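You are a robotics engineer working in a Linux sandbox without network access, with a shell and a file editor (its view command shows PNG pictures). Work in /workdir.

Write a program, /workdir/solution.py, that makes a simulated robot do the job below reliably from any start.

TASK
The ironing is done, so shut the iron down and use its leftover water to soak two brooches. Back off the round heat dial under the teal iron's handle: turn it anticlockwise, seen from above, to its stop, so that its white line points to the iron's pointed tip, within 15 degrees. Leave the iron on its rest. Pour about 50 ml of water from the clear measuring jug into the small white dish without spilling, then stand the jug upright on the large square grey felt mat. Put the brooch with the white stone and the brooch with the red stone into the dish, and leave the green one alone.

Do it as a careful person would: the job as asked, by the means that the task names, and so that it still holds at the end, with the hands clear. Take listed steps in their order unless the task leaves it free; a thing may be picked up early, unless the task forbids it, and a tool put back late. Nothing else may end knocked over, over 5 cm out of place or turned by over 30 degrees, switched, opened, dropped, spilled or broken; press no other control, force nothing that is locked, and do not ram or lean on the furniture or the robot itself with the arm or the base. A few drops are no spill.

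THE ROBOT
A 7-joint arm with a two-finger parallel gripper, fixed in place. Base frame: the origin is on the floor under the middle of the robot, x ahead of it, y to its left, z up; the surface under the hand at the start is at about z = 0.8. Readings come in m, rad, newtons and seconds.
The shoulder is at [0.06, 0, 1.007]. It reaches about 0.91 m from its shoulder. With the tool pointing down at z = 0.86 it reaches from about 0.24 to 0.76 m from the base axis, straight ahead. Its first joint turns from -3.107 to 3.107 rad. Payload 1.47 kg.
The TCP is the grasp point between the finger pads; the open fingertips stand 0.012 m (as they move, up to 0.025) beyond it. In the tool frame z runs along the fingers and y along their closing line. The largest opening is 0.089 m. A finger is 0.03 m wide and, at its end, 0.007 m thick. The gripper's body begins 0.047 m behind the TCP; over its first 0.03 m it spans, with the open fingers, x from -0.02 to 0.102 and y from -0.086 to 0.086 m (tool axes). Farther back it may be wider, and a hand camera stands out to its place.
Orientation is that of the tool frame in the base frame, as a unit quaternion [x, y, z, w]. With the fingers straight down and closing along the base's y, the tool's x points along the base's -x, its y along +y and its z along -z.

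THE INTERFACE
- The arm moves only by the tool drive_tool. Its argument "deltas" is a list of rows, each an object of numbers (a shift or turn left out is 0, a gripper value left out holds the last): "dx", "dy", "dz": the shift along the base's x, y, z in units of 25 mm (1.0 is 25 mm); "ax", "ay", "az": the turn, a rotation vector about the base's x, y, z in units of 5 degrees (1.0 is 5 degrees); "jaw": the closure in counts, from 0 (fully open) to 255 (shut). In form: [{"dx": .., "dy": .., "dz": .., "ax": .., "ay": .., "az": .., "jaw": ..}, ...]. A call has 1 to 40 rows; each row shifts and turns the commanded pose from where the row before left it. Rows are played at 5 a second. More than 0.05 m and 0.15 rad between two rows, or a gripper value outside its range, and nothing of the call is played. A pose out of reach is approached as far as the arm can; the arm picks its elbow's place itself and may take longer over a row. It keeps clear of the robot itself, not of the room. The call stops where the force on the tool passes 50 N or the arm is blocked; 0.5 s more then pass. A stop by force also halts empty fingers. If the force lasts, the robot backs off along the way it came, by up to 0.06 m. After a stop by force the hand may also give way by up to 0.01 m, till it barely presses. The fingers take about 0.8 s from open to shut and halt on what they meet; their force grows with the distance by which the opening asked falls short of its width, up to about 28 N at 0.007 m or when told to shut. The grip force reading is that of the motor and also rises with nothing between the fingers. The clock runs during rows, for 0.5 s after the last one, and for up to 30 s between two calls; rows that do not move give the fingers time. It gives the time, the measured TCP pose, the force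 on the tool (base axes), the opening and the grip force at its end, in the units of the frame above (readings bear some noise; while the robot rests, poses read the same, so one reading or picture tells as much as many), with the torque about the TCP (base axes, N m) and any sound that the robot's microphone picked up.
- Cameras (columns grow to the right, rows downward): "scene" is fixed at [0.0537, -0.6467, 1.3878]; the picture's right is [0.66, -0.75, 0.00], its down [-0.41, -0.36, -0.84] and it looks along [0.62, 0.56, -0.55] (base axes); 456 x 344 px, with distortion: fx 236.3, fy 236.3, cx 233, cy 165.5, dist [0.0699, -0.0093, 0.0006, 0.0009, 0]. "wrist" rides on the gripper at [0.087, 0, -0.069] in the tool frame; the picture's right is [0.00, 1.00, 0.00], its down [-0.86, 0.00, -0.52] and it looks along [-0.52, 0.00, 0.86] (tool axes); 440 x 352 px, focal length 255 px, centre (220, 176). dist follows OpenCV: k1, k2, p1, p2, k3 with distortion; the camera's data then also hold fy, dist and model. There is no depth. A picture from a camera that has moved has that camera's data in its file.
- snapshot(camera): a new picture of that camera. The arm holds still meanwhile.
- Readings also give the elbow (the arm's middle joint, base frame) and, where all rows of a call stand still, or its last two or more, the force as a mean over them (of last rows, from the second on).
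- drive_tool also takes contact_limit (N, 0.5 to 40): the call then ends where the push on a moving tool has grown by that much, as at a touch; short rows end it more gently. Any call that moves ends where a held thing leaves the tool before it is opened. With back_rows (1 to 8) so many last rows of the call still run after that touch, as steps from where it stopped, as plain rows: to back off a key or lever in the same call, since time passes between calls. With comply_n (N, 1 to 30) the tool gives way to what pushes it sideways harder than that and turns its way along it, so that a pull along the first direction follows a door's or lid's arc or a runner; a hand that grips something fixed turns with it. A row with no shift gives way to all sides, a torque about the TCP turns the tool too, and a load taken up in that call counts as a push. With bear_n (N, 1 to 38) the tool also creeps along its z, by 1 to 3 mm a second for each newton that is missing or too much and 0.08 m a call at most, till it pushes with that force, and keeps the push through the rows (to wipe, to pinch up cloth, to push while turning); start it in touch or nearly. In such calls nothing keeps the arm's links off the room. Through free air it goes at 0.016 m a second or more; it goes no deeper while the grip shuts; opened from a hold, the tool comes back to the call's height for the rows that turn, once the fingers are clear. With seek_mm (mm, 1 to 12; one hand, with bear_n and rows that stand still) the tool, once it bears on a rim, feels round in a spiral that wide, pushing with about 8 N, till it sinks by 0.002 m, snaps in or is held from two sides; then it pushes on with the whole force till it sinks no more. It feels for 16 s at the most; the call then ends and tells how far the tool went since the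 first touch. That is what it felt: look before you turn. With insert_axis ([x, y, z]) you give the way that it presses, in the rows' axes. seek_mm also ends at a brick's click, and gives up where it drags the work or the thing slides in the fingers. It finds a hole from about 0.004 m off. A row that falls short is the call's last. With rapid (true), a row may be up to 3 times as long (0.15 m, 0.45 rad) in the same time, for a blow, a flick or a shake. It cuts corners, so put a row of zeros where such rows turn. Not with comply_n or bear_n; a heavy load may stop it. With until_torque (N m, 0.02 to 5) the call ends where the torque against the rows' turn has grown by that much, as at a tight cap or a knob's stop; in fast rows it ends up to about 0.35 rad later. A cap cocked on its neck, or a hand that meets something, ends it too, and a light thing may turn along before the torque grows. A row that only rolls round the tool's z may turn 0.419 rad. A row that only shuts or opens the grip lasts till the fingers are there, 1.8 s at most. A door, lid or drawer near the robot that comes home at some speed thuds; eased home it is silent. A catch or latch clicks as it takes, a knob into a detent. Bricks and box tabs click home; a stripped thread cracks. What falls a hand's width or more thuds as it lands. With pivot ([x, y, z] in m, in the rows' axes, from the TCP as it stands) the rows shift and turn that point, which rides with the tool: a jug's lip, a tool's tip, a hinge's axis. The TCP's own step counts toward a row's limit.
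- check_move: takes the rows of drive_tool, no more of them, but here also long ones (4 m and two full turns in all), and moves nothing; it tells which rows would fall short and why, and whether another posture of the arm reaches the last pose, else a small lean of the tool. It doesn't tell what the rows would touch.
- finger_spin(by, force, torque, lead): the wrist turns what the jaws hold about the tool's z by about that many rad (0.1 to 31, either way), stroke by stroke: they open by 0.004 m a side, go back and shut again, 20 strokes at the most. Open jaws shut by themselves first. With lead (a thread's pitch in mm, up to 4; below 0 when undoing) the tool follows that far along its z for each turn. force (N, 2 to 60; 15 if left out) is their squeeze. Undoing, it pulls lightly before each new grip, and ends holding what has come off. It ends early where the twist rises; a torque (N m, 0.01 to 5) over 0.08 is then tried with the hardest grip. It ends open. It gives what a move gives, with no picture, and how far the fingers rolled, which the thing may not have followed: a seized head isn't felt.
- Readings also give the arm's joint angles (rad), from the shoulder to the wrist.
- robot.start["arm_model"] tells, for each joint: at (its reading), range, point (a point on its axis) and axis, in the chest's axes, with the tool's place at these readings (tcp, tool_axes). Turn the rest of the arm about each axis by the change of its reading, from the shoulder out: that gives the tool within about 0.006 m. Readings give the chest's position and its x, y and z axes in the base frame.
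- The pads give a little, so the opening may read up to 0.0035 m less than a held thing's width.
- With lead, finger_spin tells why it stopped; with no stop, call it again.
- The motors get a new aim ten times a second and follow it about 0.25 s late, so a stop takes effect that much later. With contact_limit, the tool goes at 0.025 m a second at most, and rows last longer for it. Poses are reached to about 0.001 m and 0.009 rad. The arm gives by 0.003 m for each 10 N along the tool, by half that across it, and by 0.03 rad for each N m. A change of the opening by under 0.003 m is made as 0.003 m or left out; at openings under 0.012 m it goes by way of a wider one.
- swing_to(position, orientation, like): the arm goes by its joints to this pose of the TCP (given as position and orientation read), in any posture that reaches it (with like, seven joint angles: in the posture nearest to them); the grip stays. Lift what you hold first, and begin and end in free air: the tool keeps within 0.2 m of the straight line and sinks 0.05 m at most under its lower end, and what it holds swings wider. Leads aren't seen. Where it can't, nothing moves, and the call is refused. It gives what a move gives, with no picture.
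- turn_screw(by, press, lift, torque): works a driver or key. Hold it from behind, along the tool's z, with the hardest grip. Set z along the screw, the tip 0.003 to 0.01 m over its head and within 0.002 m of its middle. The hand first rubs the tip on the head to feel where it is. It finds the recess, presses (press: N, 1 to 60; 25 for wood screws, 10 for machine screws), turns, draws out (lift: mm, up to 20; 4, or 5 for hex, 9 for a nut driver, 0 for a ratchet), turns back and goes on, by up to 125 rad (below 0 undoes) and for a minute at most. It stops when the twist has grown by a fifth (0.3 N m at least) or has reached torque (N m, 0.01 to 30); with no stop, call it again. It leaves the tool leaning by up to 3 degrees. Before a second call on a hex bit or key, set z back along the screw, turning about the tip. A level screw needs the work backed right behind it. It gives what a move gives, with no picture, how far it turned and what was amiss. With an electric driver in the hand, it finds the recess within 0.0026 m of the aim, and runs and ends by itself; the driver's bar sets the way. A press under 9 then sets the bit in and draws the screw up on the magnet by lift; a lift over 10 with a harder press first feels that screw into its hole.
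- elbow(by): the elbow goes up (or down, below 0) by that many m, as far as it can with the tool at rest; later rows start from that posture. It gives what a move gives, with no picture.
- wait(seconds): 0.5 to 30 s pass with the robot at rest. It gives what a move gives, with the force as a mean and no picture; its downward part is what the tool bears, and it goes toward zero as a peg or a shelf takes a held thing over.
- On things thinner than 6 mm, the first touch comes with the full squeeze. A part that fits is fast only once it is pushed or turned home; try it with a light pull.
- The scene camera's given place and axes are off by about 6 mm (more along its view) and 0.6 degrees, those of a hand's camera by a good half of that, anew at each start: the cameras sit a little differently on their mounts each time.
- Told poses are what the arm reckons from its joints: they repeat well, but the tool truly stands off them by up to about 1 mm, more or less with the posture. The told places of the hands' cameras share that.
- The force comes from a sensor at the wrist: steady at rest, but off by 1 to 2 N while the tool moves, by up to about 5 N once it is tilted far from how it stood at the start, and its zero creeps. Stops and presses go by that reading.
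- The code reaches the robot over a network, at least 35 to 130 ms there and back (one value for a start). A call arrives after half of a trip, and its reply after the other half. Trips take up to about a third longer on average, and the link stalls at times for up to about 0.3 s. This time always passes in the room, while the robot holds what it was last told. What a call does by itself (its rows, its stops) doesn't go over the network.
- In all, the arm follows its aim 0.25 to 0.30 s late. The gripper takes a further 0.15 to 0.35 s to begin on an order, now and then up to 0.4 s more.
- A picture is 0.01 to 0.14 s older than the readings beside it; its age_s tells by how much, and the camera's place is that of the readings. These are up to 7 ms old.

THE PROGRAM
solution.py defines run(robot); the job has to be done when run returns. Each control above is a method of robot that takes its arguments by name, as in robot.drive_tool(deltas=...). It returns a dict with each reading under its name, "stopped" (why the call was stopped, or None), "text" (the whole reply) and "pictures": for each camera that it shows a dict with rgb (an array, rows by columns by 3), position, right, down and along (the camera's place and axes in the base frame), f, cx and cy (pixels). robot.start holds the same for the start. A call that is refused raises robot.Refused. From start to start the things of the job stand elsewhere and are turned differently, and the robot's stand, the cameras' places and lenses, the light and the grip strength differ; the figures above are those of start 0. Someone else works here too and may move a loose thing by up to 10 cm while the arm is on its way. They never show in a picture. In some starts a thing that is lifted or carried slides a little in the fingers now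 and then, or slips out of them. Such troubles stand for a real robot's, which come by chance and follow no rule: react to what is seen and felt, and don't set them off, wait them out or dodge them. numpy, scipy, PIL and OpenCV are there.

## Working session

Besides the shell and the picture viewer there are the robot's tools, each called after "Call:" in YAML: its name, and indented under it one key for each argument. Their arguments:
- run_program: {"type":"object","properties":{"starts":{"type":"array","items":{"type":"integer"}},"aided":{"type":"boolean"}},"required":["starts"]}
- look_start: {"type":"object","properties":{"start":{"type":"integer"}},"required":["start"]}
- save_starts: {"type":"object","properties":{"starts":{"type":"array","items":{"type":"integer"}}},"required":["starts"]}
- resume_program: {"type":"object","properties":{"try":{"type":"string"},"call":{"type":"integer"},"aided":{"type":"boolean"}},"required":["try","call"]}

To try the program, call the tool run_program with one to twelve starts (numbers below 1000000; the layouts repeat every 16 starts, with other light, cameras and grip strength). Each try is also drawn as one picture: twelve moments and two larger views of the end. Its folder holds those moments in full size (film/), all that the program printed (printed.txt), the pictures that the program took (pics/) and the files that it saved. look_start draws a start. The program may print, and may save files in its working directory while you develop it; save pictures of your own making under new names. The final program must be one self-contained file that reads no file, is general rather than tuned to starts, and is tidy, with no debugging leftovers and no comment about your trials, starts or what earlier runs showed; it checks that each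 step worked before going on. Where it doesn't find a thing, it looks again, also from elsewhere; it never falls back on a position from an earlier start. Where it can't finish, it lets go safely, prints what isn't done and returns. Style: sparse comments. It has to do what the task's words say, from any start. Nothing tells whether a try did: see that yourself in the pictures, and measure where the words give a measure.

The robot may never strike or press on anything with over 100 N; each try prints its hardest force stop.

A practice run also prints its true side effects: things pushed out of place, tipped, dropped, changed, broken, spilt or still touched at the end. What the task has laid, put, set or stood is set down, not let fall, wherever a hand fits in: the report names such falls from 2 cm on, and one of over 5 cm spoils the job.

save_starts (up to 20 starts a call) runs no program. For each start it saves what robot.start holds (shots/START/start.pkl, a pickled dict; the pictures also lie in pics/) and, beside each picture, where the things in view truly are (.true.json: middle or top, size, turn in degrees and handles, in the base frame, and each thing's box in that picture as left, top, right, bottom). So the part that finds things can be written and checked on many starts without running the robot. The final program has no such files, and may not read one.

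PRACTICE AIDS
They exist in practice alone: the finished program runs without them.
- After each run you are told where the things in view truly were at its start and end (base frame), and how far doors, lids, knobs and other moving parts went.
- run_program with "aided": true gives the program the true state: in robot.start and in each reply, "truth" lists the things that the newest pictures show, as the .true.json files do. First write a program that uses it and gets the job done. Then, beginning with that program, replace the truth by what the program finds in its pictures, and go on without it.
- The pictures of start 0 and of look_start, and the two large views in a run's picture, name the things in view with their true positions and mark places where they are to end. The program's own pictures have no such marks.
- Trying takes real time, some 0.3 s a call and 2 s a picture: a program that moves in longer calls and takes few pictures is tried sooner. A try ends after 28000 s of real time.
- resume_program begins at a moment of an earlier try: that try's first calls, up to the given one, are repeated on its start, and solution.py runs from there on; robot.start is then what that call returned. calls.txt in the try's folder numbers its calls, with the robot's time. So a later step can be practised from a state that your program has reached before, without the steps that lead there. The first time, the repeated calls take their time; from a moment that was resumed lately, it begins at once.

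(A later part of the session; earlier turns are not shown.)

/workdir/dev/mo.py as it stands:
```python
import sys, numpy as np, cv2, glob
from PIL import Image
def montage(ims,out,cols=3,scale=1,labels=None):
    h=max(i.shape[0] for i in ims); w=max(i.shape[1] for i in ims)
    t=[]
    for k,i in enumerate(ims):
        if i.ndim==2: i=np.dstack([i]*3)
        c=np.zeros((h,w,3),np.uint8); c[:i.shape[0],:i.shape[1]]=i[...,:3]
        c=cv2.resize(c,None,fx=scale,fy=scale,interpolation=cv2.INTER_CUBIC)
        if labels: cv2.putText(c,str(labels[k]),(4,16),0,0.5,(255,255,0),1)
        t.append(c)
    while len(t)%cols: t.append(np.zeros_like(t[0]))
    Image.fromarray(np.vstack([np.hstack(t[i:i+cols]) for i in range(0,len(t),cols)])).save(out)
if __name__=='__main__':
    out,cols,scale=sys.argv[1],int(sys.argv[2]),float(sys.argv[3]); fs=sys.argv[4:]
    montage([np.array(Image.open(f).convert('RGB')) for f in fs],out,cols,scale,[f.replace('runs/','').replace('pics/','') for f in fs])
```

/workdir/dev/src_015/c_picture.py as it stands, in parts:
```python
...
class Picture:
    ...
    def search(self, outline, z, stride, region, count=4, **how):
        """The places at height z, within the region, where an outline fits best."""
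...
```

Call:
run_program:
  starts: [9,11,16,18,21,22,23,26,28,29,30,31]
  aided: true

```text
start 9: the program ran to its end; ended at 314 s after 157 calls; force stops 0; side effects: none; picture: runs/016_start9/film.png
truly, at the start (base frame, m): iron heat dial middle [0.665, 0.29, 0.885], turned to 170.0 degrees (shut 0.0, open 270.0); measuring jug middle [0.656, 0.488, 0.872], turned 163.0 degrees; trinket dish middle [0.276, 0.296, 0.812], turned -132.0 degrees; pressing mat top [0.696, -0.11, 0.811], turned -90.0 degrees; hijab brooch middle [0.666, 0.09, 0.817], turned -90.0 degrees; hijab brooch middle [0.496, 0.11, 0.817], turned -90.0 degrees; iron middle [0.65, 0.29, 0.882], turned 0.0 degrees; iron rest middle [0.65, 0.29, 0.803], turned -90.0 degrees
truly, at the end (base frame, m): iron heat dial middle [0.663, 0.29, 0.885], turned to 0.7 degrees (shut 0.0, open 270.0); measuring jug middle [0.547, -0.216, 0.884], turned -100.0 degrees; trinket dish middle [0.276, 0.295, 0.812], turned -132.0 degrees; pressing mat top [0.696, -0.11, 0.811], turned -90.0 degrees
truly, parts that move: iron heat dial turns from 0 (shut) to 270 (open) degrees: 170 at the start, 0 to 170.1 on the way, 0.7 at the end; water spray trigger turns from 0 (shut) to 20 (open) degrees: -0 at the start, -0 to -0 on the way, -0 at the end; middle table drawer slides from 0 (shut) to 300 (open) mm: 0 at the start, 0 to 0 on the way, 0 at the end
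calls 157 time 314.4 poured [34, 56]

start 11: the program ran to its end; ended at 308 s after 140 calls; force stops 0; side effects: none; picture: runs/016_start11/film.png
truly, at the start (base frame, m): iron heat dial middle [0.665, 0.24, 0.885], turned to 170.0 degrees (shut 0.0, open 270.0); measuring jug middle [0.55, 0.431, 0.872], turned 74.0 degrees; trinket dish middle [0.348, 0.158, 0.812], turned 23.0 degrees; pressing mat top [0.717, -0.13, 0.811], turned -90.0 degrees; hijab brooch middle [0.687, 0.07, 0.817], turned -90.0 degrees; hijab brooch middle [0.517, 0.09, 0.817], turned -90.0 degrees; iron middle [0.65, 0.24, 0.882], turned 0.0 degrees
truly, at the end (base frame, m): iron heat dial middle [0.664, 0.24, 0.885], turned to 0.6 degrees (shut 0.0, open 270.0); measuring jug middle [0.549, -0.236, 0.884], turned -131.0 degrees; trinket dish middle [0.349, 0.159, 0.812], turned 24.0 degrees; pressing mat top [0.717, -0.13, 0.811], turned -90.0 degrees; iron middle [0.649, 0.239, 0.882], turned 0.0 degrees
truly, parts that move: iron heat dial turns from 0 (shut) to 270 (open) degrees: 170 at the start, 0 to 170.1 on the way, 0.6 at the end; water spray trigger turns from 0 (shut) to 20 (open) degrees: -0 at the start, -0 to -0 on the way, -0 at the end
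calls 140 time 308.4 poured [48]

start 16: the program ran to its end; ended at 295 s after 146 calls; force stops 0; side effects: none; picture: runs/016_start16/film.png
truly, at the start (base frame, m): iron heat dial middle [0.665, 0.24, 0.885], turned to 170.0 degrees (shut 0.0, open 270.0); measuring jug middle [0.613, 0.455, 0.872], turned -93.0 degrees; trinket dish middle [0.268, -0.125, 0.812], turned 97.0 degrees; pressing mat top [0.743, -0.16, 0.811], turned -90.0 degrees; hijab brooch middle [0.713, 0.04, 0.817], turned -90.0 degrees; hijab brooch middle [0.543, 0.06, 0.817], turned -90.0 degrees; iron middle [0.65, 0.24, 0.882], turned 0.0 degrees
truly, at the end (base frame, m): iron heat dial middle [0.665, 0.239, 0.885], turned to 0.6 degrees (shut 0.0, open 270.0); measuring jug middle [0.595, -0.233, 0.884], turned 92.0 degrees; trinket dish middle [0.269, -0.126, 0.812], turned 98.0 degrees; pressing mat top [0.743, -0.16, 0.811], turned -90.0 degrees; iron middle [0.65, 0.239, 0.882], turned 0.0 degrees
truly, parts that move: iron heat dial turns from 0 (shut) to 270 (open) degrees: 170 at the start, -0 to 171 on the way, 0.6 at the end; water spray trigger turns from 0 (shut) to 20 (open) degrees: -0 at the start, -0 to -0 on the way, -0 at the end
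calls 146 time 294.7 poured [32, 53]

start 18: the program ran to its end; ended at 292 s after 145 calls; force stops 0; side effects: none; picture: runs/016_start18/film.png
truly, at the start (base frame, m): iron heat dial middle [0.665, 0.29, 0.885], turned to 170.0 degrees (shut 0.0, open 270.0); measuring jug middle [0.557, 0.487, 0.872], turned -48.0 degrees; trinket dish middle [0.347, 0.315, 0.812], turned -156.0 degrees; pressing mat top [0.681, -0.11, 0.811], turned -90.0 degrees; hijab brooch middle [0.651, 0.09, 0.817], turned -90.0 degrees; hijab brooch middle [0.481, 0.11, 0.817], turned -90.0 degrees; left table drawer middle [0.388, 0.212, 0.676], slid to 0.0 (shut 0.0, open 0.3)
truly, at the end (base frame, m): iron heat dial middle [0.663, 0.291, 0.885], turned to 0.5 degrees (shut 0.0, open 270.0); measuring jug middle [0.514, -0.191, 0.884], turned 176.0 degrees; trinket dish middle [0.347, 0.315, 0.812], turned -156.0 degrees; pressing mat top [0.681, -0.11, 0.811], turned -90.0 degrees
truly, parts that move: iron heat dial turns from 0 (shut) to 270 (open) degrees: 170 at the start, 0 to 170.3 on the way, 0.5 at the end; left table drawer slides from 0 (shut) to 300 (open) mm: 0 at the start, 0 to 0 on the way, 0 at the end; water spray trigger turns from 0 (shut) to 20 (open) degrees: -0 at the start, -0 to -0 on the way, -0 at the end; middle table drawer slides from 0 (shut) to 300 (open) mm: 0 at the start, 0 to 0 on the way, 0 at the end
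calls 145 time 292.1 poured [38, 54]

start 21: the program ran to its end; ended at 306 s after 165 calls; force stops 0; side effects: none; picture: runs/016_start21/film.png
truly, at the start (base frame, m): iron heat dial middle [0.665, 0.24, 0.885], turned to 170.0 degrees (shut 0.0, open 270.0); measuring jug middle [0.613, 0.42, 0.872], turned -81.0 degrees; trinket dish middle [0.266, 0.257, 0.812], turned -125.0 degrees; pressing mat top [0.735, -0.16, 0.811], turned -90.0 degrees; hijab brooch middle [0.705, 0.04, 0.817], turned -90.0 degrees; hijab brooch middle [0.535, 0.06, 0.817], turned -90.0 degrees
truly, at the end (base frame, m): iron heat dial middle [0.663, 0.24, 0.885], turned to 0.7 degrees (shut 0.0, open 270.0); measuring jug middle [0.579, -0.265, 0.884], turned -120.0 degrees; trinket dish middle [0.266, 0.257, 0.812], turned -125.0 degrees; pressing mat top [0.735, -0.16, 0.811], turned -90.0 degrees; iron middle [0.648, 0.24, 0.882], turned 0.0 degrees
truly, parts that move: iron heat dial turns from 0 (shut) to 270 (open) degrees: 170 at the start, 0 to 170.8 on the way, 0.7 at the end; water spray trigger turns from 0 (shut) to 20 (open) degrees: -0 at the start, -0 to -0 on the way, -0 at the end
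calls 165 time 305.5 poured [34, 51]

start 22: the program ran to its end; ended at 224 s after 110 calls; force stops 0; side effects: jug is still touched; picture: runs/016_start22/film.png
truly, at the start (base frame, m): iron heat dial middle [0.665, 0.24, 0.885], turned to 170.0 degrees (shut 0.0, open 270.0); measuring jug middle [0.659, 0.402, 0.872], turned -3.0 degrees; trinket dish middle [0.254, 0.297, 0.812], turned -76.0 degrees; pressing mat top [0.717, -0.125, 0.811], turned -90.0 degrees; hijab brooch middle [0.687, 0.075, 0.817], turned -90.0 degrees; hijab brooch middle [0.517, 0.095, 0.817], turned -90.0 degrees; iron middle [0.65, 0.24, 0.882], turned 0.0 degrees
truly, at the end (base frame, m): iron heat dial middle [0.664, 0.24, 0.885], turned to 0.4 degrees (shut 0.0, open 270.0); measuring jug middle [0.362, -0.166, 0.881], turned -75.0 degrees; pressing mat top [0.717, -0.125, 0.811], turned -90.0 degrees; middle table drawer middle [0.388, -0.375, 0.676], slid to 0.0 (shut 0.0, open 0.3); pressing mat middle [0.717, -0.125, 0.806], turned -90.0 degrees; left table drawer middle [0.388, 0.162, 0.676], slid to 0.0 (shut 0.0, open 0.3)
truly, parts that move: iron heat dial turns from 0 (shut) to 270 (open) degrees: 170 at the start, 0.1 to 170.1 on the way, 0.4 at the end; water spray trigger turns from 0 (shut) to 20 (open) degrees: -0 at the start, -0 to -0 on the way, -0 at the end; left table drawer slides from 0 (shut) to 300 (open) mm: 0 at the start, 0 to 0 on the way, 0 at the end; middle table drawer slides from 0 (shut) to 300 (open) mm: 0 at the start, 0 to 0 on the way, 0 at the end
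Stopped: the jug did not come down on anything. Not done: stand the jug on the mat; soak the white brooch; soak the red brooch; clear the hand
The hand could not be cleared: the jug did not come down on anything
calls 110 time 223.7 poured [83]

start 23: the program ran to its end; ended at 276 s after 142 calls; force stops 0; side effects: none; picture: runs/016_start23/film.png
truly, at the start (base frame, m): iron heat dial middle [0.665, 0.24, 0.885], turned to 170.0 degrees (shut 0.0, open 270.0); measuring jug middle [0.458, 0.443, 0.872], turned -141.0 degrees; trinket dish middle [0.257, 0.109, 0.812], turned -173.0 degrees; pressing mat top [0.717, -0.126, 0.811], turned -90.0 degrees; hijab brooch middle [0.687, 0.074, 0.817], turned -90.0 degrees; hijab brooch middle [0.517, 0.094, 0.817], turned -90.0 degrees; iron middle [0.65, 0.24, 0.882], turned 0.0 degrees
truly, at the end (base frame, m): iron heat dial middle [0.664, 0.24, 0.885], turned to 0.6 degrees (shut 0.0, open 270.0); measuring jug middle [0.565, -0.232, 0.884], turned -108.0 degrees; trinket dish middle [0.257, 0.109, 0.812], turned -174.0 degrees; pressing mat top [0.717, -0.126, 0.811], turned -90.0 degrees; iron middle [0.649, 0.24, 0.882], turned 0.0 degrees
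truly, parts that move: iron heat dial turns from 0 (shut) to 270 (open) degrees: 170 at the start, 0 to 170.1 on the way, 0.6 at the end; water spray trigger turns from 0 (shut) to 20 (open) degrees: -0 at the start, -0 to -0 on the way, -0 at the end
calls 142 time 275.9 poured [43, 54]

start 26: the program ran to its end; ended at 281 s after 145 calls; force stops 0; side effects: none; picture: runs/016_start26/film.png
truly, at the start (base frame, m): iron heat dial middle [0.665, 0.24, 0.885], turned to 170.0 degrees (shut 0.0, open 270.0); measuring jug middle [0.557, 0.443, 0.872], turned -136.0 degrees; trinket dish middle [0.259, 0.211, 0.812], turned -103.0 degrees; pressing mat top [0.682, -0.16, 0.811], turned -90.0 degrees; hijab brooch middle [0.652, 0.04, 0.817], turned -90.0 degrees; hijab brooch middle [0.482, 0.06, 0.817], turned -90.0 degrees
truly, at the end (base frame, m): iron heat dial middle [0.663, 0.24, 0.885], turned to 0.3 degrees (shut 0.0, open 270.0); measuring jug middle [0.534, -0.265, 0.884], turned -98.0 degrees; trinket dish middle [0.259, 0.211, 0.812], turned -103.0 degrees; iron middle [0.648, 0.24, 0.882], turned 0.0 degrees
truly, parts that move: iron heat dial turns from 0 (shut) to 270 (open) degrees: 170 at the start, 0 to 170.7 on the way, 0.3 at the end; water spray trigger turns from 0 (shut) to 20 (open) degrees: -0 at the start, -0 to -0 on the way, -0 at the end
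calls 145 time 280.6 poured [32, 46]

start 28: the program ran to its end; ended at 316 s after 184 calls; force stops 0; side effects: none; picture: runs/016_start28/film.png
truly, at the start (base frame, m): iron heat dial middle [0.665, 0.19, 0.885], turned to 170.0 degrees (shut 0.0, open 270.0); measuring jug middle [0.596, 0.406, 0.872], turned -158.0 degrees; trinket dish middle [0.286, 0.164, 0.812], turned 52.0 degrees; pressing mat top [0.717, -0.173, 0.811], turned -90.0 degrees; hijab brooch middle [0.687, 0.027, 0.817], turned -90.0 degrees; hijab brooch middle [0.517, 0.047, 0.817], turned -90.0 degrees
truly, at the end (base frame, m): iron heat dial middle [0.664, 0.188, 0.885], turned to 0.4 degrees (shut 0.0, open 270.0); measuring jug middle [0.573, -0.288, 0.884], turned -94.0 degrees; trinket dish middle [0.286, 0.164, 0.812], turned 52.0 degrees; pressing mat top [0.717, -0.173, 0.811], turned -90.0 degrees; iron middle [0.649, 0.188, 0.882], turned 0.0 degrees; iron rest middle [0.65, 0.189, 0.803], turned -90.0 degrees
truly, parts that move: iron heat dial turns from 0 (shut) to 270 (open) degrees: 170 at the start, 0.4 to 172.1 on the way, 0.4 at the end; water spray trigger turns from 0 (shut) to 20 (open) degrees: -0 at the start, -0 to -0 on the way, -0 at the end
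calls 184 time 315.7 poured [28, 49]

start 29: the program ran to its end; ended at 303 s after 165 calls; force stops 0; side effects: none; picture: runs/016_start29/film.png
truly, at the start (base frame, m): iron heat dial middle [0.665, 0.24, 0.885], turned to 170.0 degrees (shut 0.0, open 270.0); measuring jug middle [0.637, 0.438, 0.872], turned 155.0 degrees; trinket dish middle [0.326, -0.055, 0.812], turned -171.0 degrees; pressing mat top [0.684, -0.16, 0.811], turned -90.0 degrees; hijab brooch middle [0.654, 0.04, 0.817], turned -90.0 degrees; hijab brooch middle [0.484, 0.06, 0.817], turned -90.0 degrees; left table drawer middle [0.388, 0.162, 0.676], slid to 0.0 (shut 0.0, open 0.3); iron middle [0.65, 0.24, 0.882], turned 0.0 degrees; iron rest middle [0.65, 0.24, 0.803], turned -90.0 degrees; pressing mat middle [0.684, -0.16, 0.806], turned -90.0 degrees
truly, at the end (base frame, m): iron heat dial middle [0.664, 0.239, 0.885], turned to 0.5 degrees (shut 0.0, open 270.0); measuring jug middle [0.532, -0.292, 0.884], turned -121.0 degrees; trinket dish middle [0.327, -0.054, 0.812], turned -170.0 degrees; pressing mat top [0.684, -0.16, 0.811], turned -90.0 degrees; iron middle [0.649, 0.239, 0.882], turned 0.0 degrees
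truly, parts that move: iron heat dial turns from 0 (shut) to 270 (open) degrees: 170 at the start, 0 to 170.6 on the way, 0.5 at the end; left table drawer slides from 0 (shut) to 300 (open) mm: 0 at the start, 0 to 0 on the way, 0 at the end; water spray trigger turns from 0 (shut) to 20 (open) degrees: -0 at the start, -0 to -0 on the way, -0 at the end; middle table drawer slides from 0 (shut) to 300 (open) mm: 0 at the start, 0 to 0 on the way, 0 at the end
calls 165 time 303.1 poured [36, 50]

start 30: the program ran to its end; ended at 322 s after 170 calls; force stops 0; side effects: none; picture: runs/016_start30/film.png
truly, at the start (base frame, m): iron heat dial middle [0.665, 0.24, 0.885], turned to 170.0 degrees (shut 0.0, open 270.0); measuring jug middle [0.598, 0.45, 0.872], turned -100.0 degrees; trinket dish middle [0.356, 0.287, 0.812], turned -2.0 degrees; pressing mat top [0.743, -0.16, 0.811], turned -90.0 degrees; hijab brooch middle [0.713, 0.04, 0.817], turned -90.0 degrees; hijab brooch middle [0.543, 0.06, 0.817], turned -90.0 degrees
truly, at the end (base frame, m): iron heat dial middle [0.663, 0.24, 0.885], turned to 0.5 degrees (shut 0.0, open 270.0); measuring jug middle [0.578, -0.248, 0.884], turned 178.0 degrees; trinket dish middle [0.356, 0.287, 0.812], turned -2.0 degrees; pressing mat top [0.743, -0.16, 0.811], turned -90.0 degrees; iron middle [0.648, 0.239, 0.882], turned 0.0 degrees
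truly, parts that move: iron heat dial turns from 0 (shut) to 270 (open) degrees: 170 at the start, 0 to 170.1 on the way, 0.5 at the end; water spray trigger turns from 0 (shut) to 20 (open) degrees: -0 at the start, -0 to -0 on the way, -0 at the end
calls 170 time 322.2 poured [37, 52]

start 31: the program ran to its end; ended at 266 s after 139 calls; force stops 0; side effects: none; picture: runs/016_start31/film.png
truly, at the start (base frame, m): iron heat dial middle [0.665, 0.19, 0.885], turned to 170.0 degrees (shut 0.0, open 270.0); measuring jug middle [0.498, 0.371, 0.872], turned 175.0 degrees; trinket dish middle [0.393, 0.188, 0.812], turned 163.0 degrees; pressing mat top [0.75, -0.21, 0.811], turned -90.0 degrees; hijab brooch middle [0.72, -0.01, 0.817], turned -90.0 degrees; hijab brooch middle [0.55, 0.01, 0.817], turned -90.0 degrees
truly, at the end (base frame, m): iron heat dial middle [0.664, 0.189, 0.885], turned to 0.2 degrees (shut 0.0, open 270.0); measuring jug middle [0.588, -0.307, 0.884], turned -149.0 degrees; trinket dish middle [0.394, 0.188, 0.812], turned 162.0 degrees; pressing mat top [0.75, -0.21, 0.811], turned -90.0 degrees; iron middle [0.649, 0.189, 0.882], turned 0.0 degrees; iron rest middle [0.65, 0.19, 0.803], turned -90.0 degrees
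truly, parts that move: iron heat dial turns from 0 (shut) to 270 (open) degrees: 170 at the start, 0 to 170.4 on the way, 0.2 at the end; water spray trigger turns from 0 (shut) to 20 (open) degrees: -0 at the start, -0 to -0 on the way, -0 at the end
calls 139 time 265.5 poured [25, 51]
```

```bash
cd /workdir; awk '/> pour/{f=1} f' runs/016_start22/log.txt | cut -c1-210 | grep -v -e 'travel' | head -120
```

```text
 46    96 > pour
 46    96  > take_jug
 46    96   > see_jug
 49    99    - find_jug <pic 49> fn 0.8 1 = ([0.6434 0.4063 0.8   ], 177.9, 1.643) [0.7s]
 51   103    - find_jug <pic 51> fn 0.8 1 = ([0.6453 0.4043 0.8   ], 178.1, 2.026) [0.7s]
 51   103    - jug_water (<pic 49>, <pic 51>) ([0.6453 0.4043 0.8   ], R(x>178,z[0. 0. 1.])) = 294.4 [0.0s]
 51   103   < see_jug = 294.4 [1.6s]
 52   105     drive_tool 2 [0.583  0.3886 1.0574] F [0.27 0.04 0.01] T [-0.02  0.04  0.  ] w=0.0296 0.0  
 55   111   - marks <pic 55> fit 0.86 tilt 0.00 at pinch [-8.6 -7.2 -0.1] turn [-0.01  0.   15.97] pinch 105 z 0.1272
 55   111   - jug_stands <pic 55> ([-0.015   0.0559  0.1272], R(x>14,z[-0.15 -0.09 -0.98])) = False [0.1s]
 55   111   > see_jug
 57   114    - find_jug <pic 57> fn 0.8 1 = ([0.6437 0.4059 0.8   ], 177.9, 1.528) [0.7s]
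 59   118    - find_jug <pic 59> fn 0.8 1 = ([0.6455 0.4042 0.8   ], 178.4, 1.765) [0.7s]
 59   118    - jug_water (<pic 57>, <pic 59>) ([0.6455 0.4042 0.8   ], R(x>178,z[0. 0. 1.])) = 289.5 [0.0s]
 59   118   < see_jug = 289.5 [1.5s]
 60   120     drive_tool 2 [0.5828 0.3876 1.0566] F [ 0.26  0.02 -0.13] T [-0.01  0.01  0.  ] w=0.0296 0.2  
 63   126   - marks <pic 63> fit 0.92 tilt -0.00 at pinch [ 5.9 -0.1 -0.4] turn [ 0.   -0.   -0.79] pinch 105 z 0.1272
 63   126   - jug_stands <pic 63> ([-0.015   0.0559  0.1272], R(x>14,z[-0.15 -0.09 -0.98])) = True [0.1s]
 64   127     drive_tool 2 [0.6493 0.3422 0.9866] F [0.2 0.1 0.3] T [-0.01  0.05  0.  ] w=0.0296 0.0  
 65   130     drive_tool 12 [0.6591 0.3485 0.9274] F [0.2 0.2 0. ] T [-0.03  0.04  0.01] w=0.0296 0.1  
 66   130   - marks <pic 66> fit 1.65 tilt -0.01 at pinch [5.7 0.4 0.4] turn [ 0.01 -0.01 -1.39] pinch 105 z 0.1272
 66   130   - jug_stands <pic 66> ([-0.015   0.0559  0.1272], R(x>14,z[-0.15 -0.09 -0.98])) = True [0.1s]
 66   130   > lift_jug <pic 66>
 67   132      wait 0 [0.6591 0.3485 0.9276] F [0.08 0.   0.04] T [0.01 0.02 0.01] w=0.0296 0.0  
 68   134      drive_tool 2 [0.6589 0.349  0.9278] F [-0.6   0.51  0.2 ] T [ 0.22 -0.01  0.12] w=0.0061 23.9  
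 69   136      drive_tool 10 [0.6589 0.3483 0.9524] F [ 0.1  0.  -4.3] T [-0.23 -0.02  0.  ] w=0.0061 23.9  
 70   138      wait 0 [0.659  0.3483 0.9522] F [ 0.13  0.07 -4.38] T [-0.25  0.01  0.  ] w=0.0061 24.4  
 71   138      TRUTH: jug [0.664 0.399 0.897] yaw=-8.0 tilt=1
 71   138    - marks <pic 71> fit 1.46 tilt -0.11 at pinch [-2.8  1.   1.8] turn [ 0.47  0.35 -0.62] pinch 105 z 0.1276
 71   138    - jug_water (<pic 66>) ([0.6455 0.4042 0.8   ], R(x>178,z[0. 0. 1.])) = 263.4 [0.0s]
 71   138   < lift_jug = True [0.3s]
 71   138  < take_jug = None [4.7s]
 71   138  > fill_dish
 71   138   > face_dish fn fn
 72   138    - way_to ([0.3184 0.404  0.842 ], R(x>140,z[0. 0. 1.])) = [29: ..([0.3184 0.404  0.842 ], R(x>140,z[0. 0. 1.]))] [0.0s]
 73   145      drive_tool 29 [0.2934 0.3549 0.968 ] F [ 0.14  0.02 -4.5 ] T [-0.16  0.14  0.01] w=0.0061 24.0  
 74   145      TRUTH: jug [0.33  0.393 0.913] yaw=-46.0 tilt=0
 74   145    - marks <pic 74> fit 1.78 tilt 0.21 at pinch [0.6 0.8 0.7] turn [-0.15  0.34 -0.78] pinch 103 z 0.1258
 74   145    - find_dish <pic 74> fn = ([0.2506 0.2975 0.824 ], 2.714) [0.1s]
 74   145   < face_dish = <pic 74> [0.5s]
 74   145   > tip 62.29
 76   152      drive_tool 34 [0.2611 0.2183 0.9472] F [ 0.   0.  -4.8] T [-0.09  0.27  0.  ] w=0.0061 23.7  
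 77   152      TRUTH: jug [0.331 0.229 0.918] yaw=-50.0 tilt=56
 77   152    - marks <pic 77> fit 1.36 tilt 54.85 at pinch [-0.6  0.4 -0.1] turn [-0.72 -1.45  0.09] pinch 104 z 0.1251
 78   155      drive_tool 9 [0.2579 0.2224 0.941 ] F [-0.4  0.3 -4.7] T [-0.08  0.26  0.01] w=0.0061 23.2  
 79   155      TRUTH: jug [0.329 0.23  0.916] yaw=-51.0 tilt=61
 79   155    - marks <pic 79> fit 1.15 tilt 59.30 at pinch [  1.9  -1.8 -28.7] turn [ 1.37 -1.11 -2.06] pinch 103 z 0.1252
 80   159      drive_tool 15 [0.2376 0.236  0.9551] F [ 0.   0.3 -4.5] T [-0.08  0.25 -0.02] w=0.0061 23.6  
 81   159      TRUTH: jug [0.309 0.246 0.931] yaw=-48.0 tilt=63
 81   159    - marks <pic 81> fit 1.28 tilt 60.40 at pinch [-0.7 -0.3 -0.4] turn [ 0.05 -0.4   0.45] pinch 104 z 0.1538
 82   161      drive_tool 3 [0.2353 0.2379 0.9525] F [ 0.   0.1 -4.3] T [-0.07  0.27  0.  ] w=0.0061 24.1  
 83   161      TRUTH: jug [0.307 0.247 0.93 ] yaw=-49.0 tilt=64
 83   161    - marks <pic 83> fit 1.26 tilt 61.60 at pinch [-0.8 -0.1 -0.5] turn [-0.1  -0.48  0.18] pinch 103 z 0.1542
 84   162      drive_tool 2 [0.2345 0.2385 0.9519] F [-0.2  0.4 -4.3] T [-0.09  0.24 -0.03] w=0.0061 23.9  
 85   162      TRUTH: jug [0.307 0.248 0.93 ] yaw=-49.0 tilt=65
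 85   162    - marks <pic 85> fit 1.21 tilt 62.32 at pinch [-0.3 -0.  -0.5] turn [-0.02 -0.2  -0.08] pinch 102 z 0.1547
 86   164      wait 0 [0.2346 0.2382 0.9519] F [-0.03  0.35 -4.06] T [-0.08  0.22 -0.04] w=0.0061 24.3  
 87   164      TRUTH: jug [0.307 0.247 0.93 ] yaw=-49.0 tilt=65
 87   164    - marks <pic 87> fit 1.20 tilt 62.24 at pinch [-0.1 -0.1 -0.3] turn [ 0.02 -0.08 -0.06] pinch 102 z 0.1552
 88   166      wait 0 [0.2346 0.2382 0.9519] F [-0.03  0.36 -3.96] T [-0.08  0.22 -0.01] w=0.0061 23.9  
 89   166    - marks <pic 89> fit 1.20 tilt 62.28 at pinch [0.1 0.1 0.1] turn [ 0.    0.04 -0.02] pinch 102 z 0.1555
 90   174      drive_tool 34 [0.292  0.3538 0.9986] F [ 0.2  0.2 -3.5] T [-0.17  0.12 -0.01] w=0.0061 23.7  
 90   174   < tip = 62.28 [2.8s]
 91   174     TRUTH: jug [0.33  0.391 0.945] yaw=-45.0 tilt=3
 91   174   - marks <pic 91> fit 1.63 tilt 0.88 at pinch [ 0.5 -0.5  0.6] turn [ 0.65  1.06 -0.25] pinch 102 z 0.1555
 91   174   - find_dish <pic 91> fn = ([0.25   0.2976 0.824 ], 2.296) [0.1s]
 91   174   - dish_water <pic 91> [0.25   0.2976 0.824 ] = 83.34 [0.0s]
 91   174   - jug_water (<pic 91>) ([0.3203 0.4016 0.8429], R(x>139,z[-0.    0.02  1.  ])) = 399.4 [0.0s]
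 91   174   - read_poured <pic 91> 270.6 = 83.34 [0.0s]
 91   174  < fill_dish = True [3.7s]
 91   174 < pour = None [8.4s]
 91   174 > park_jug
 91   174  > stand_jug arr(121, 3)
 91   174   - way_to ([ 0.5723 -0.2131  0.84  ], R(x>169,z[0. 0. 1.])) = None [1.2s]
 92   174   - way_to ([ 0.5723 -0.2131  0.84  ], R(x>109,z[0. 0. 1.])) = [55: ..([ 0.5723 -0.2131  0.84  ], R(x>109,z[0. 0. 1.]))] [0.0s]
 93   182     drive_tool 28 [0.4099 0.0432 0.9963] F [ 0.2  0.1 -3.5] T [-0.16  0.17  0.01] w=0.0061 23.6  
 94   188     drive_tool 27 [ 0.523  -0.2424  0.9945] F [ 0.02  0.05 -3.18] T [-0.11  0.21  0.01] w=0.0061 23.5  
 95   190     wait 0 [ 0.523  -0.2424  0.9945] F [-0.01  0.07 -3.18] T [-0.12  0.2   0.  ] w=0.0061 23.9  
 96   190     TRUTH: jug [ 0.574 -0.228  0.941] yaw=-75.0 tilt=2
 96   190   - marks <pic 96> fit 1.70 tilt -0.55 at pinch [ 0.   0.  -0.3] turn [-0.41 -0.53 -0.01] pinch 102 z 0.1549
 97   192     drive_tool 6 [ 0.5237 -0.2407  0.9766] F [-0.1  0.3 -3.7] T [-0.12  0.19  0.  ] w=0.0061 23.8  
 98   198     drive_tool 28 [ 0.5242 -0.2413  0.9548] F [ 0.   0.2 -3.2] T [-0.11  0.18  0.  ] w=0.0061 23.6  
 99   200     drive_tool 5 [ 0.5244 -0.2406  0.9506] F [ 0.   0.  -3.2] T [-0.09  0.18  0.  ] w=0.0061 23.6  
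100   201     drive_tool 5 [ 0.5244 -0.2409  0.9464] F [ 0.1  0.  -3.3] T [-0.09  0.18  0.01] w=0.0061 23.7  
101   203     wait 0 [ 0.5243 -0.2409  0.9463] F [-0.04  0.04 -3.36] T [-0.1   0.18  0.  ] w=0.0061 23.9  
101   203 > let_go
101   203  > stand_jug arr(200, 3)
102   203   - way_to ([ 0.36  -0.15   0.828], R(x>109,z[0. 0. 1.])) = [25: ..([ 0.36  -0.15   0.828], R(x>109,z[0. 0. 1.]))] [0.0s]
103   209     drive_tool 25 [ 0.3108 -0.1795  0.9821] F [-0.1  0.3 -3.5] T [-0.13  0.19  0.01] w=0.0061 23.5  
104   210     wait 0 [ 0.3109 -0.1795  0.9823] F [ 0.03  0.13 -3.23] T [-0.11  0.19  0.  ] w=0.0061 23.6  
105   210     TRUTH: jug [ 0.362 -0.166  0.929] yaw=-75.0 tilt=2
105   210   - marks <pic 105> fit 1.88 tilt -0.03 at pinch [-0.1 -0.1 -0. ] turn [ 0.02  0.12 -0.07] pinch 102 z 0.1552
106   213     drive_tool 6 [ 0.3109 -0.1798  0.9648] F [-0.1  0.  -3.2] T [-0.09  0.17  0.01] w=0.0061 23.4  
107   219     drive_tool 28 [ 0.3112 -0.1804  0.9423] F [ 0.   0.  -3.4] T [-0.08  0.17  0.02] w=0.0061 24.0  
108   220     drive_tool 5 [ 0.3112 -0.1805  0.9385] F [ 0.1  0.2 -3.2] T [-0.11  0.19  0.01] w=0.0061 23.5  
109   222     drive_tool 5 [ 0.3112 -0.1798  0.9344] F [ 0.   0.3 -3.4] T [-0.11  0.18  0.01] w=0.0061 23.7  
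110   224     wait 0 [ 0.3112 -0.1798  0.9343] F [ 0.08  0.05 -3.26] T [-0.09  0.17  0.  ] w=0.0061 23.7  
```

```bash
cd /workdir && cat dev/lk.py; python3 dev/lk.py 016_start22 3 1 55 63 66 71 77 79
```

```text
# python3 dev/lk.py run cols scale n...   montage of the looks of a run
import sys,pickle,glob; sys.path.insert(0,'dev')
from mo import montage
r=glob.glob('runs/'+sys.argv[1]+'*')[0]
L=pickle.load(open(r+'/looks.pkl','rb'))
ns=[int(a) for a in sys.argv[4:]]
L=[l for l in L if not ns or l['n'] in ns]
montage([list(l['pics'].values())[0]['rgb'] for l in L],'out/a.png',int(sys.argv[2]),float(sys.argv[3]),[l['n'] for l in L])
```

View /workdir/out/a.png

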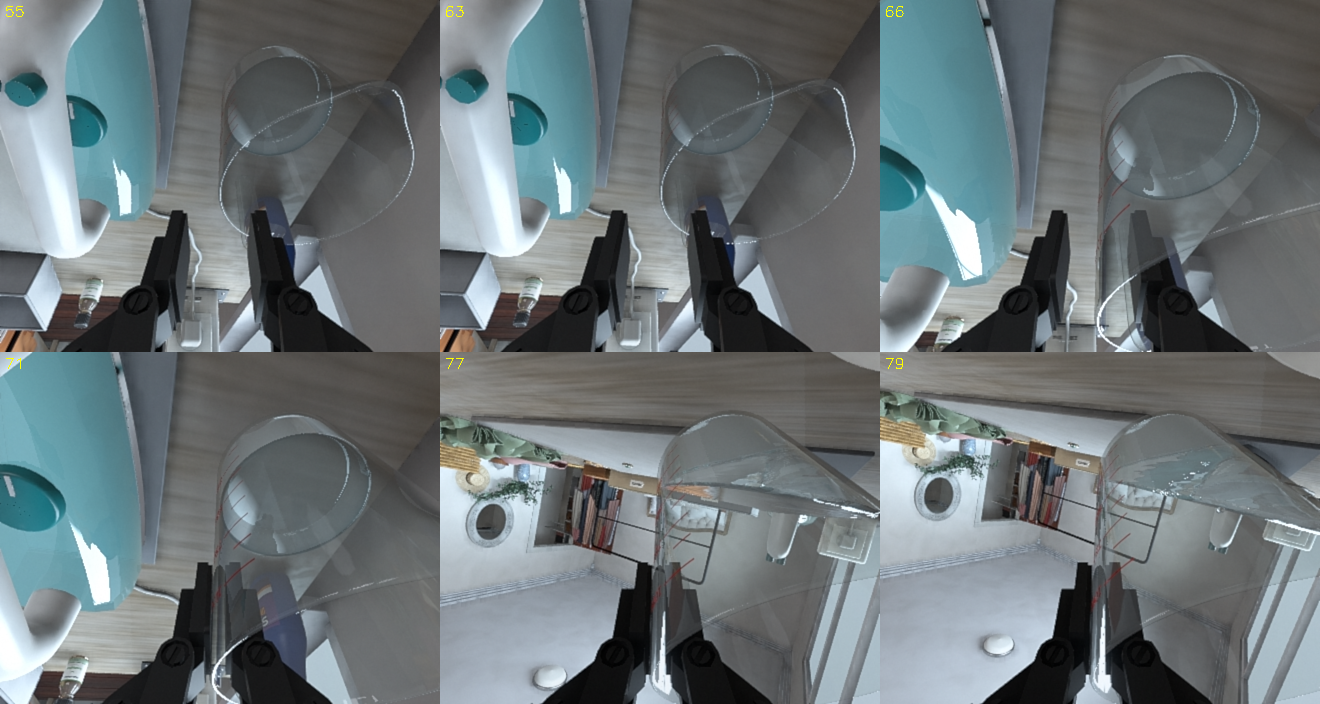

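```bash
cd /workdir && cat > dev/trk.py <<'E'
import re,sys,glob
for r in sys.argv[1:]:
  for d in sorted(glob.glob('runs/'+r+'*')):
    out=[];T='?'
    for l in open(d+'/log.txt'):
        if 'TRUTH' in l and (m:=re.search(r'jug \[.*?\] yaw=\S+( tilt=(\d+))?',l)): T=m.group(2) or '0'
        elif '> tip' in l: out.append('\n   TIP '+l.split()[-1]+':')
        elif '< tip' in l: out.append('|')
        elif '> lift_jug' in l: out.append('\n   LIFT')
        elif '- marks' in l:
            m=re.search(r'pic (\d+)> fit (\S+) tilt (\S+) at pinch \[(.*?)\] turn \[(.*?)\] pinch (\S+)',l); dz=float(m.group(4).split()[2]); dt=float(m.group(5).split()[1])
            out.append(f"{float(m.group(3)):.1f}/{T}(f{float(m.group(2)):.1f}"+(f" dz{dz:.0f}" if abs(dz)>1.5 else '')+(f" dt{dt:.1f}" if abs(dt)>.5 else '')+')'); pin=m.group(6)
        elif 'jug_water' in l: out.append('J'+l.split('=')[-1].split()[0])
        elif 'dish_water' in l: out.append('D'+l.split('=')[-1].split()[0])
        elif 'read_poured' in l: out.append('tot'+l.split()[5])
        elif '> park_jug' in l: out.append('\n   PARK')
    print(d[5:],'pinch',pin,' '.join(out))
E
python3 dev/trk.py 016
```

```text
016_start11 pinch -135 J268.3 0.0/0(f1.6) -0.0/0(f1.5) 
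   LIFT 0.2/1(f1.2 dz-5) J261.8 1.1/3(f1.3 dt0.9) 
   TIP 62.55: 56.5/57(f1.1 dz4) 61.2/61(f1.0 dz2) 62.2/62(f1.0) 62.8/63(f1.0) 62.8/63(f1.0) 62.8/63(f1.1) | 0.4/6(f1.1) D48.03 J202.4 tot89> 
   PARK 0.1/6(f1.4) -0.0/0(f1.1) J213.5
016_start16 pinch 146 J310.8 0.0/0(f1.1) 0.0/0(f1.9) 
   LIFT 1.2/2(f2.1 dt0.9) J305.9 0.3/0(f2.6 dz-11) 
   TIP 60.53: 54.4/54(f2.7) 58.8/59(f2.7) 60.5/60(f2.7) 60.4/60(f2.7) 60.4/60(f2.8) | 0.2/0(f2.5 dz-7) D31.65 J297.7 tot82> 
   TIP 61.16: 54.8/55(f2.6 dz-3) 58.9/59(f2.7 dt-1.0) 60.6/60(f2.6) 61.2/61(f2.7) 61.3/61(f2.6) 61.3/61(f2.6) | 1.3/1(f2.5 dz-4 dt1.3) D52.84 J258.6 tot99> 
   PARK 0.3/0(f2.7 dz-8) 0.0/0(f1.4)
016_start18 pinch 145 J349 0.0/0(f1.5) -0.0/0(f2.6) 
   LIFT 1.1/2(f2.6 dt1.3) J329 -0.0/0(f2.1) 
   TIP 59.42: 53.4/53(f1.5) 57.9/58(f1.4) 59.1/59(f1.4) 59.3/59(f1.4) 59.4/59(f1.4) 59.5/59(f1.4) | 0.2/0(f2.0) D38.19 J310.8 tot85> 
   TIP 59.93: 53.8/54(f1.4 dz-4) 58.5/58(f1.4) 59.8/60(f1.4) 59.8/60(f1.3) 59.8/60(f1.4) | 0.2/0(f2.0) D54.33 J294.4 tot98> 
   PARK 0.0/0(f2.8 dz-6) 0.0/0(f1.4)
016_start21 pinch 139 J359 0.0/0(f1.0) -0.0/0(f1.9) 
   LIFT 1.1/2(f2.5 dt1.1) J345.6 -0.3/0(f2.4) 
   TIP 58.39: 52.3/52(f2.6) 56.9/57(f2.5) 58.2/58(f2.5) 58.2/58(f2.5) 58.2/58(f2.5) | 0.1/0(f2.3) D33.64 J320.7 tot78> 
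   TIP 58.86: 52.8/53(f2.5) 57.2/57(f2.5) 58.8/59(f2.5) 58.7/59(f2.5) 58.8/59(f2.5) | 0.1/0(f2.3) D51.38 J304.2 tot91> 
   PARK -0.1/0(f2.6) -0.0/0(f1.2)
016_start22 pinch 102 J294.4 0.0/0(f0.9) J289.5 -0.0/0(f0.9) -0.0/0(f1.6) 
   LIFT -0.1/1(f1.5 dz2) J263.4 0.2/0(f1.8) 
   TIP 62.29: 54.9/56(f1.4 dt-1.4) 59.3/61(f1.1 dz-29 dt-1.1) 60.4/63(f1.3) 61.6/64(f1.3) 62.3/65(f1.2) 62.2/65(f1.2) 62.3/65(f1.2) | 0.9/3(f1.6 dt1.1) D83.34 J399.4 tot91> 
   PARK -0.6/2(f1.7 dt-0.5) -0.0/2(f1.9)
016_start23 pinch -136 J325.7 -0.0/0(f1.0) -0.0/0(f1.3) 
   LIFT 1.2/2(f1.0 dt0.8) J330.7 0.0/0(f1.2) 
   TIP 59.34: 53.1/53(f1.6) 57.9/58(f1.6) 59.0/59(f1.6) 59.8/60(f1.6) 59.7/60(f1.6) 59.7/60(f1.6) | 0.2/1(f1.1) D42.54 J276.4 tot80> 
   TIP 59.98: 53.8/54(f1.6) 58.5/58(f1.6) 60.0/60(f1.7) 59.9/60(f1.6) 59.9/60(f1.6) | -0.1/1(f1.2) D53.83 J268.3 tot93> 
   PARK 0.1/1(f1.9) 0.0/0(f1.7)
016_start26 pinch -139 J329 -0.0/0(f1.1) -0.0/0(f1.3) 
   LIFT 1.0/2(f0.9 dt0.9) J322.4 -0.0/1(f1.1) 
   TIP 59.74: 53.7/54(f1.2) 58.2/58(f1.2) 59.5/59(f1.2) 59.7/59(f1.3) 59.8/59(f1.2) | -0.3/1(f0.8 dz2) D32.44 J283 tot80> 
   TIP 60.52: 54.5/54(f1.3) 59.5/59(f1.2) 60.4/60(f1.3) 60.4/60(f1.2) 60.4/60(f1.3) | -0.1/1(f1.0) D45.71 J274.8 tot95> 
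   PARK -0.2/1(f1.4) -0.0/0(f1.6)
016_start28 pinch -140 J322.4 -0.0/0(f1.0) -0.0/0(f1.4) 
   LIFT 1.0/2(f1.1 dt1.1) J302.6 0.4/0(f1.1) 
   TIP 59.97: 53.8/53(f1.2) 58.7/58(f1.2) 59.6/59(f1.2) 59.5/59(f1.2) 60.1/60(f1.2) 60.1/60(f1.2) 60.2/60(f1.2) | -0.2/1(f1.2 dz3) D27.82 J281.3 tot84> 
   TIP 61.14: 55.5/55(f1.2 dz-2) 59.7/59(f1.2) 60.4/60(f1.2) 60.9/61(f1.2) 61.0/61(f1.2) 60.9/61(f1.2) | 0.4/1(f0.9) D48.5 J253.7 tot101> 
   PARK -0.3/2(f1.7 dz4) -0.0/0(f1.6)
016_start29 pinch -141 J315.8 0.0/0(f1.7) -0.0/0(f1.9) 
   LIFT 1.1/2(f1.4 dt1.1) J302.6 -0.1/1(f1.2) 
   TIP 60.41: 54.3/55(f1.3) 59.0/59(f1.3) 60.4/60(f1.3) 60.4/60(f1.4) 60.4/60(f1.4) | -0.1/0(f1.0) D35.68 J266.7 tot79> 
   TIP 61.04: 54.8/55(f1.3) 59.8/60(f1.3 dt0.5) 61.1/61(f1.4) 61.0/61(f1.3) 61.0/61(f1.3) | -0.3/0(f1.0) D49.93 J255.3 tot92> 
   PARK 0.2/0(f1.1) 0.0/0(f1.2)
016_start30 pinch 138 J369 0.0/0(f1.2) -0.0/0(f1.8) 
   LIFT 0.8/1(f2.2 dz-2 dt1.1) J359 -0.1/0(f1.6) 
   TIP 58.03: 51.9/52(f1.3) 56.4/57(f1.3) 58.1/58(f1.3) 58.0/58(f1.4) 58.0/58(f1.4) | 0.5/1(f1.5) D36.51 J329 tot80> 
   TIP 58.52: 52.4/53(f1.4) 56.9/57(f1.5) 58.3/58(f1.4) 58.3/58(f1.5) 58.3/58(f1.5) | 0.3/0(f1.5) D52.35 J315.8 tot93> 
   PARK 0.1/0(f2.7) 0.0/0(f1.5)
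016_start31 pinch -139 J382.5 -0.0/0(f2.1) 0.0/0(f2.3) 
   LIFT 1.3/2(f2.0 dt1.1) J379.1 -0.0/1(f1.7) 
   TIP 56.97: 50.7/51(f1.4) 55.5/55(f1.5) 56.9/57(f1.4) 56.9/57(f1.4) 56.9/57(f1.4) | 0.1/1(f1.6 dz2) D24.53 J352.3 tot78> 
   TIP 57.91: 51.6/52(f1.5) 56.5/56(f1.5) 58.0/58(f1.4) 57.9/58(f1.5) 57.9/58(f1.4) | -0.1/1(f1.5) D51.38 J327.4 tot91> 
   PARK -0.1/0(f1.7) 0.0/0(f1.4)
016_start9 pinch -146 J335.6 0.0/0(f1.5) 0.0/0(f1.3) 
   LIFT 0.1/0(f1.0) J322.4 1.8/4(f0.8 dz-4 dt1.8) 
   TIP 59.11: 52.7/53(f1.3) 57.8/58(f1.3) 58.5/59(f1.4) 59.1/59(f1.3) 59.0/59(f1.3) 59.0/59(f1.3) | -0.1/0(f0.8) D34.04 J276.4 tot81> 
   TIP 59.66: 53.8/54(f1.3) 58.0/58(f1.3) 59.4/60(f1.3) 60.0/60(f1.3) 60.0/60(f1.4) 60.0/60(f1.3) | 0.1/0(f0.9) D56.34 J260.2 tot96> 
   PARK 0.2/0(f1.8) -0.0/0(f1.8)
```

```bash
cd /workdir && awk '/> lift_jug/{f=1} /> soak/{f=0} f' runs/016_start11/log.txt | cut -c1-170 | grep -v -e 'travel' | head -70; python3 dev/lk.py 016_start11 3 1 $(grep -- '- marks' runs/016_start11/log.txt | awk '{print $1}' | sed -n '2p;3p;4p;5p;8p;11p')
```

```text
 59   120   > lift_jug <pic 59>
 60   122      wait 0 [0.5227 0.4711 0.9277] F [ 0.86 -0.43  0.69] T [0.05 0.13 0.02] w=0.0304 0.0  
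 61   124      drive_tool 2 [0.5229 0.4709 0.9277] F [ 1.34 -0.62  0.68] T [0.04 0.2  0.05] w=0.006 27.3  
 62   126      drive_tool 10 [0.5239 0.4708 0.9529] F [ 0.9 -0.1 -4.1] T [0.22 0.25 0.  ] w=0.0056 28.2  
 63   128      wait 0 [0.5235 0.471  0.9525] F [ 1.01 -0.2  -3.68] T [0.24 0.27 0.01] w=0.0056 27.6  
 64   128      TRUTH: jug [0.552 0.435 0.893] yaw=77.0 tilt=1
 64   128    - marks <pic 64> fit 1.23 tilt 0.23 at pinch [ 0.2 -2.2 -4.7] turn [-0.43  0.03  4.96] pinch -140 z 0.1277
 64   128    - jug_water (<pic 59>) ([0.5465 0.4183 0.8   ], R(x>-106,z[0. 0. 1.])) = 261.8 [0.0s]
 64   128   < lift_jug = True [0.4s]
 64   128  < take_jug = None [2.8s]
 64   128  > fill_dish
 64   128   > face_dish fn fn
 65   128    - way_to ([0.4055 0.2623 0.842 ], R(x>30,z[0. 0. 1.])) = [285: ..([0.4055 0.2623 0.842 ], R(x>30,z[0. 0. 1.]))] [0.2s]
 66   136      drive_tool 36 [0.5113 0.466  0.9722] F [ 0.9 -0.1 -3.5] T [0.23 0.24 0.01] w=0.0056 27.6  
 67   144      drive_tool 36 [0.4756 0.4491 0.9728] F [ 1.1 -0.4 -3.5] T [0.26 0.29 0.02] w=0.0056 27.6  
 68   152      drive_tool 36 [0.4205 0.4233 0.9725] F [ 0.5 -0.5 -3.7] T [0.27 0.18 0.02] w=0.0056 27.1  
 69   160      drive_tool 36 [0.3557 0.3917 0.9725] F [ 1.  -0.2 -3.6] T [0.23 0.27 0.01] w=0.0056 27.2  
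 70   168      drive_tool 36 [0.2914 0.3609 0.9723] F [ 0.9 -0.1 -3.4] T [0.23 0.26 0.01] w=0.0056 27.7  
 71   176      drive_tool 36 [0.4182 0.2804 0.9723] F [-0.2 -0.4 -4.2] T [ 0.06 -0.25  0.  ] w=0.0052 27.0  
 72   184      drive_tool 36 [0.3985 0.2101 0.9721] F [ 0.   0.  -4.6] T [-0.24 -0.02  0.  ] w=0.0052 26.7  
 73   191      drive_tool 33 [0.385  0.2083 0.9726] F [-0.15  0.14 -4.41] T [-0.25  0.07  0.01] w=0.0052 26.9  
 74   191      TRUTH: jug [0.392 0.253 0.911] yaw=-149.0 tilt=3
 74   191    - marks <pic 74> fit 1.27 tilt 1.08 at pinch [0.6 0.2 0. ] turn [0.55 0.92 0.97] pinch -141 z 0.1324
 74   191    - find_dish <pic 74> fn = ([0.349  0.1587 0.824 ], 2.911) [0.1s]
 74   191   < face_dish = <pic 74> [0.8s]
 74   191   > tip 62.55
 76   199      drive_tool 36 [0.3067 0.0909 0.9758] F [-0.1 -0.6 -6.5] T [-0.11  0.04 -0.08] w=0.0052 26.9  
 77   199      TRUTH: jug [0.26  0.103 0.917] yaw=-149.0 tilt=57
 77   199    - marks <pic 77> fit 1.06 tilt 56.47 at pinch [0.  1.9 3.6] turn [-2.03 -0.08  0.27] pinch -142 z 0.1324
 78   202      drive_tool 8 [0.3108 0.0913 0.9691] F [-0.2 -0.9 -6.1] T [-0.07 -0.01 -0.14] w=0.0052 27.0  
 79   202      TRUTH: jug [0.26  0.103 0.914] yaw=-150.0 tilt=61
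 79   202    - marks <pic 79> fit 1.02 tilt 61.17 at pinch [-0.3  1.6  1.6] turn [-1.3   0.16  0.24] pinch -140 z 0.1287
 80   203      drive_tool 3 [0.3129 0.0907 0.9668] F [ 0.2 -0.9 -6.5] T [-0.1   0.08 -0.15] w=0.0052 27.0  
 81   203      TRUTH: jug [0.261 0.103 0.912] yaw=-151.0 tilt=62
 81   203    - marks <pic 81> fit 1.02 tilt 62.20 at pinch [-0.2  1.   0.4] turn [-0.39 -0.03 -0.15] pinch -139 z 0.1271
 82   205      drive_tool 2 [0.3135 0.0892 0.9659] F [ 0.4 -0.8 -6.4] T [-0.11  0.1  -0.15] w=0.0052 26.8  
 83   205      TRUTH: jug [0.261 0.102 0.912] yaw=-150.0 tilt=63
 83   205    - marks <pic 83> fit 1.01 tilt 62.79 at pinch [-0.3  0.9  0.2] turn [-0.27  0.   -0.17] pinch -138 z 0.1266
 84   207      wait 0 [0.3134 0.0893 0.9659] F [ 0.16 -0.69 -6.28] T [-0.12  0.11 -0.12] w=0.0052 27.3  
 85   207    - marks <pic 85> fit 1.02 tilt 62.79 at pinch [-0.3  0.7  0.1] turn [-0.23  0.   -0.13] pinch -137 z 0.1265
 86   208      wait 0 [0.3135 0.0893 0.966 ] F [ 0.17 -0.67 -6.18] T [-0.09  0.08 -0.14] w=0.0052 27.0  
 87   208    - marks <pic 87> fit 1.06 tilt 62.76 at pinch [-0.3  0.8  0.4] turn [-0.37 -0.1  -0.11] pinch -137 z 0.1263
 88   216      drive_tool 36 [0.3871 0.2033 0.9663] F [-0.2  0.1 -4. ] T [-0.24  0.03  0.01] w=0.0052 27.1  
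 88   216   < tip = 62.76 [2.4s]
 89   216     TRUTH: jug [0.393 0.253 0.908] yaw=-149.0 tilt=6
 89   216   - marks <pic 89> fit 1.05 tilt 0.40 at pinch [ 0.3  0.6 -1.5] turn [ 0.58  0.39 -0.52] pinch -136 z 0.1259
 89   216   - find_dish <pic 89> fn = ([0.3492 0.1584 0.824 ], 2.912) [0.1s]
 89   216   - dish_water <pic 89> [0.3492 0.1584 0.824 ] = 48.03 [0.0s]
 89   216   - jug_water (<pic 89>) ([0.4016 0.2632 0.839 ], R(x>30,z[ 0.01 -0.01  1.  ])) = 202.4 [0.0s]
 89   216   - read_poured <pic 89> 265.5 = 48.03 [0.0s]
 89   216  < fill_dish = True [3.7s]
 89   216 < pour = None [6.5s]
 89   216 > park_jug
 89   216  > stand_jug arr(121, 3)
 90   216   - way_to ([ 0.5687 -0.2162  0.84  ], R(x>30,z[0. 0. 1.])) = [43: ..([ 0.5687 -0.2162  0.84  ], R(x>30,z[0. 0. 1.]))] [0.0s]
 91   222     drive_tool 22 [ 0.4733 -0.0467  0.9661] F [ 0.   0.2 -3.9] T [-0.26  0.05  0.02] w=0.0052 27.8  
 92   227     drive_tool 21 [ 0.5541 -0.2767  0.9668] F [ 0.    0.3  -3.79] T [-0.31  0.07  0.03] w=0.0052 27.2  
 93   229     wait 0 [ 0.5539 -0.2768  0.9667] F [ 0.02  0.26 -3.91] T [-0.24  0.07  0.01] w=0.0052 27.6  
 94   229     TRUTH: jug [ 0.56  -0.229  0.908] yaw=-149.0 tilt=6
 94   229   - marks <pic 94> fit 1.38 tilt 0.15 at pinch [0.  0.1 0.1] turn [-0.01  0.02  0.13] pinch -136 z 0.1275
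 95   231     drive_tool 7 [ 0.5536 -0.277   0.9479] F [-0.3  0.  -4. ] T [-0.22  0.02  0.  ] w=0.0052 26.9  
 96   233     drive_tool 28 [ 0.5537 -0.2774  0.9474] F [-0.2  0.2 -2.6] T [-0.21 -0.01  0.01] w=0.0052 26.4 stopped in row 5: the force on the tool changed by as much as
 97   234     wait 0 [ 0.5536 -0.2775  0.9474] F [ 0.04  0.36 -2.59] T [-0.17  0.04  0.02] w=0.0052 26.2  
 98   236     wait 0 [ 0.5536 -0.2775  0.9474] F [ 0.1   0.41 -2.8 ] T [-0.14  0.04  0.02] w=0.0052 26.9  
 99   238     drive_tool 2 [ 0.5536 -0.2775  0.9474] F [-0.04  0.32 -0.37] T [-0.06  0.01  0.02] w=0.03 0.0  
100   240     drive_tool 10 [ 0.5648 -0.2909  1.02  ] F [0.1 0.1 0.2] T [-0.02  0.03  0.01] w=0.03 0.0  
101   240     TRUTH: jug [ 0.549 -0.236  0.884] yaw=-131.0 tilt=0
101   240   - marks <pic 101> fit 1.07 tilt -0.00 at pinch [  4.4 -13.2  -0.1] turn [-0.   -0.   17.47] pinch -135 z 0.1273
101   240   - jug_stands <pic 101> ([-0.0438 -0.043   0.1273], R(x>-55,z[-0.03  0.24 -0.97])) = False [0.1s]
101   240   > see_jug
```

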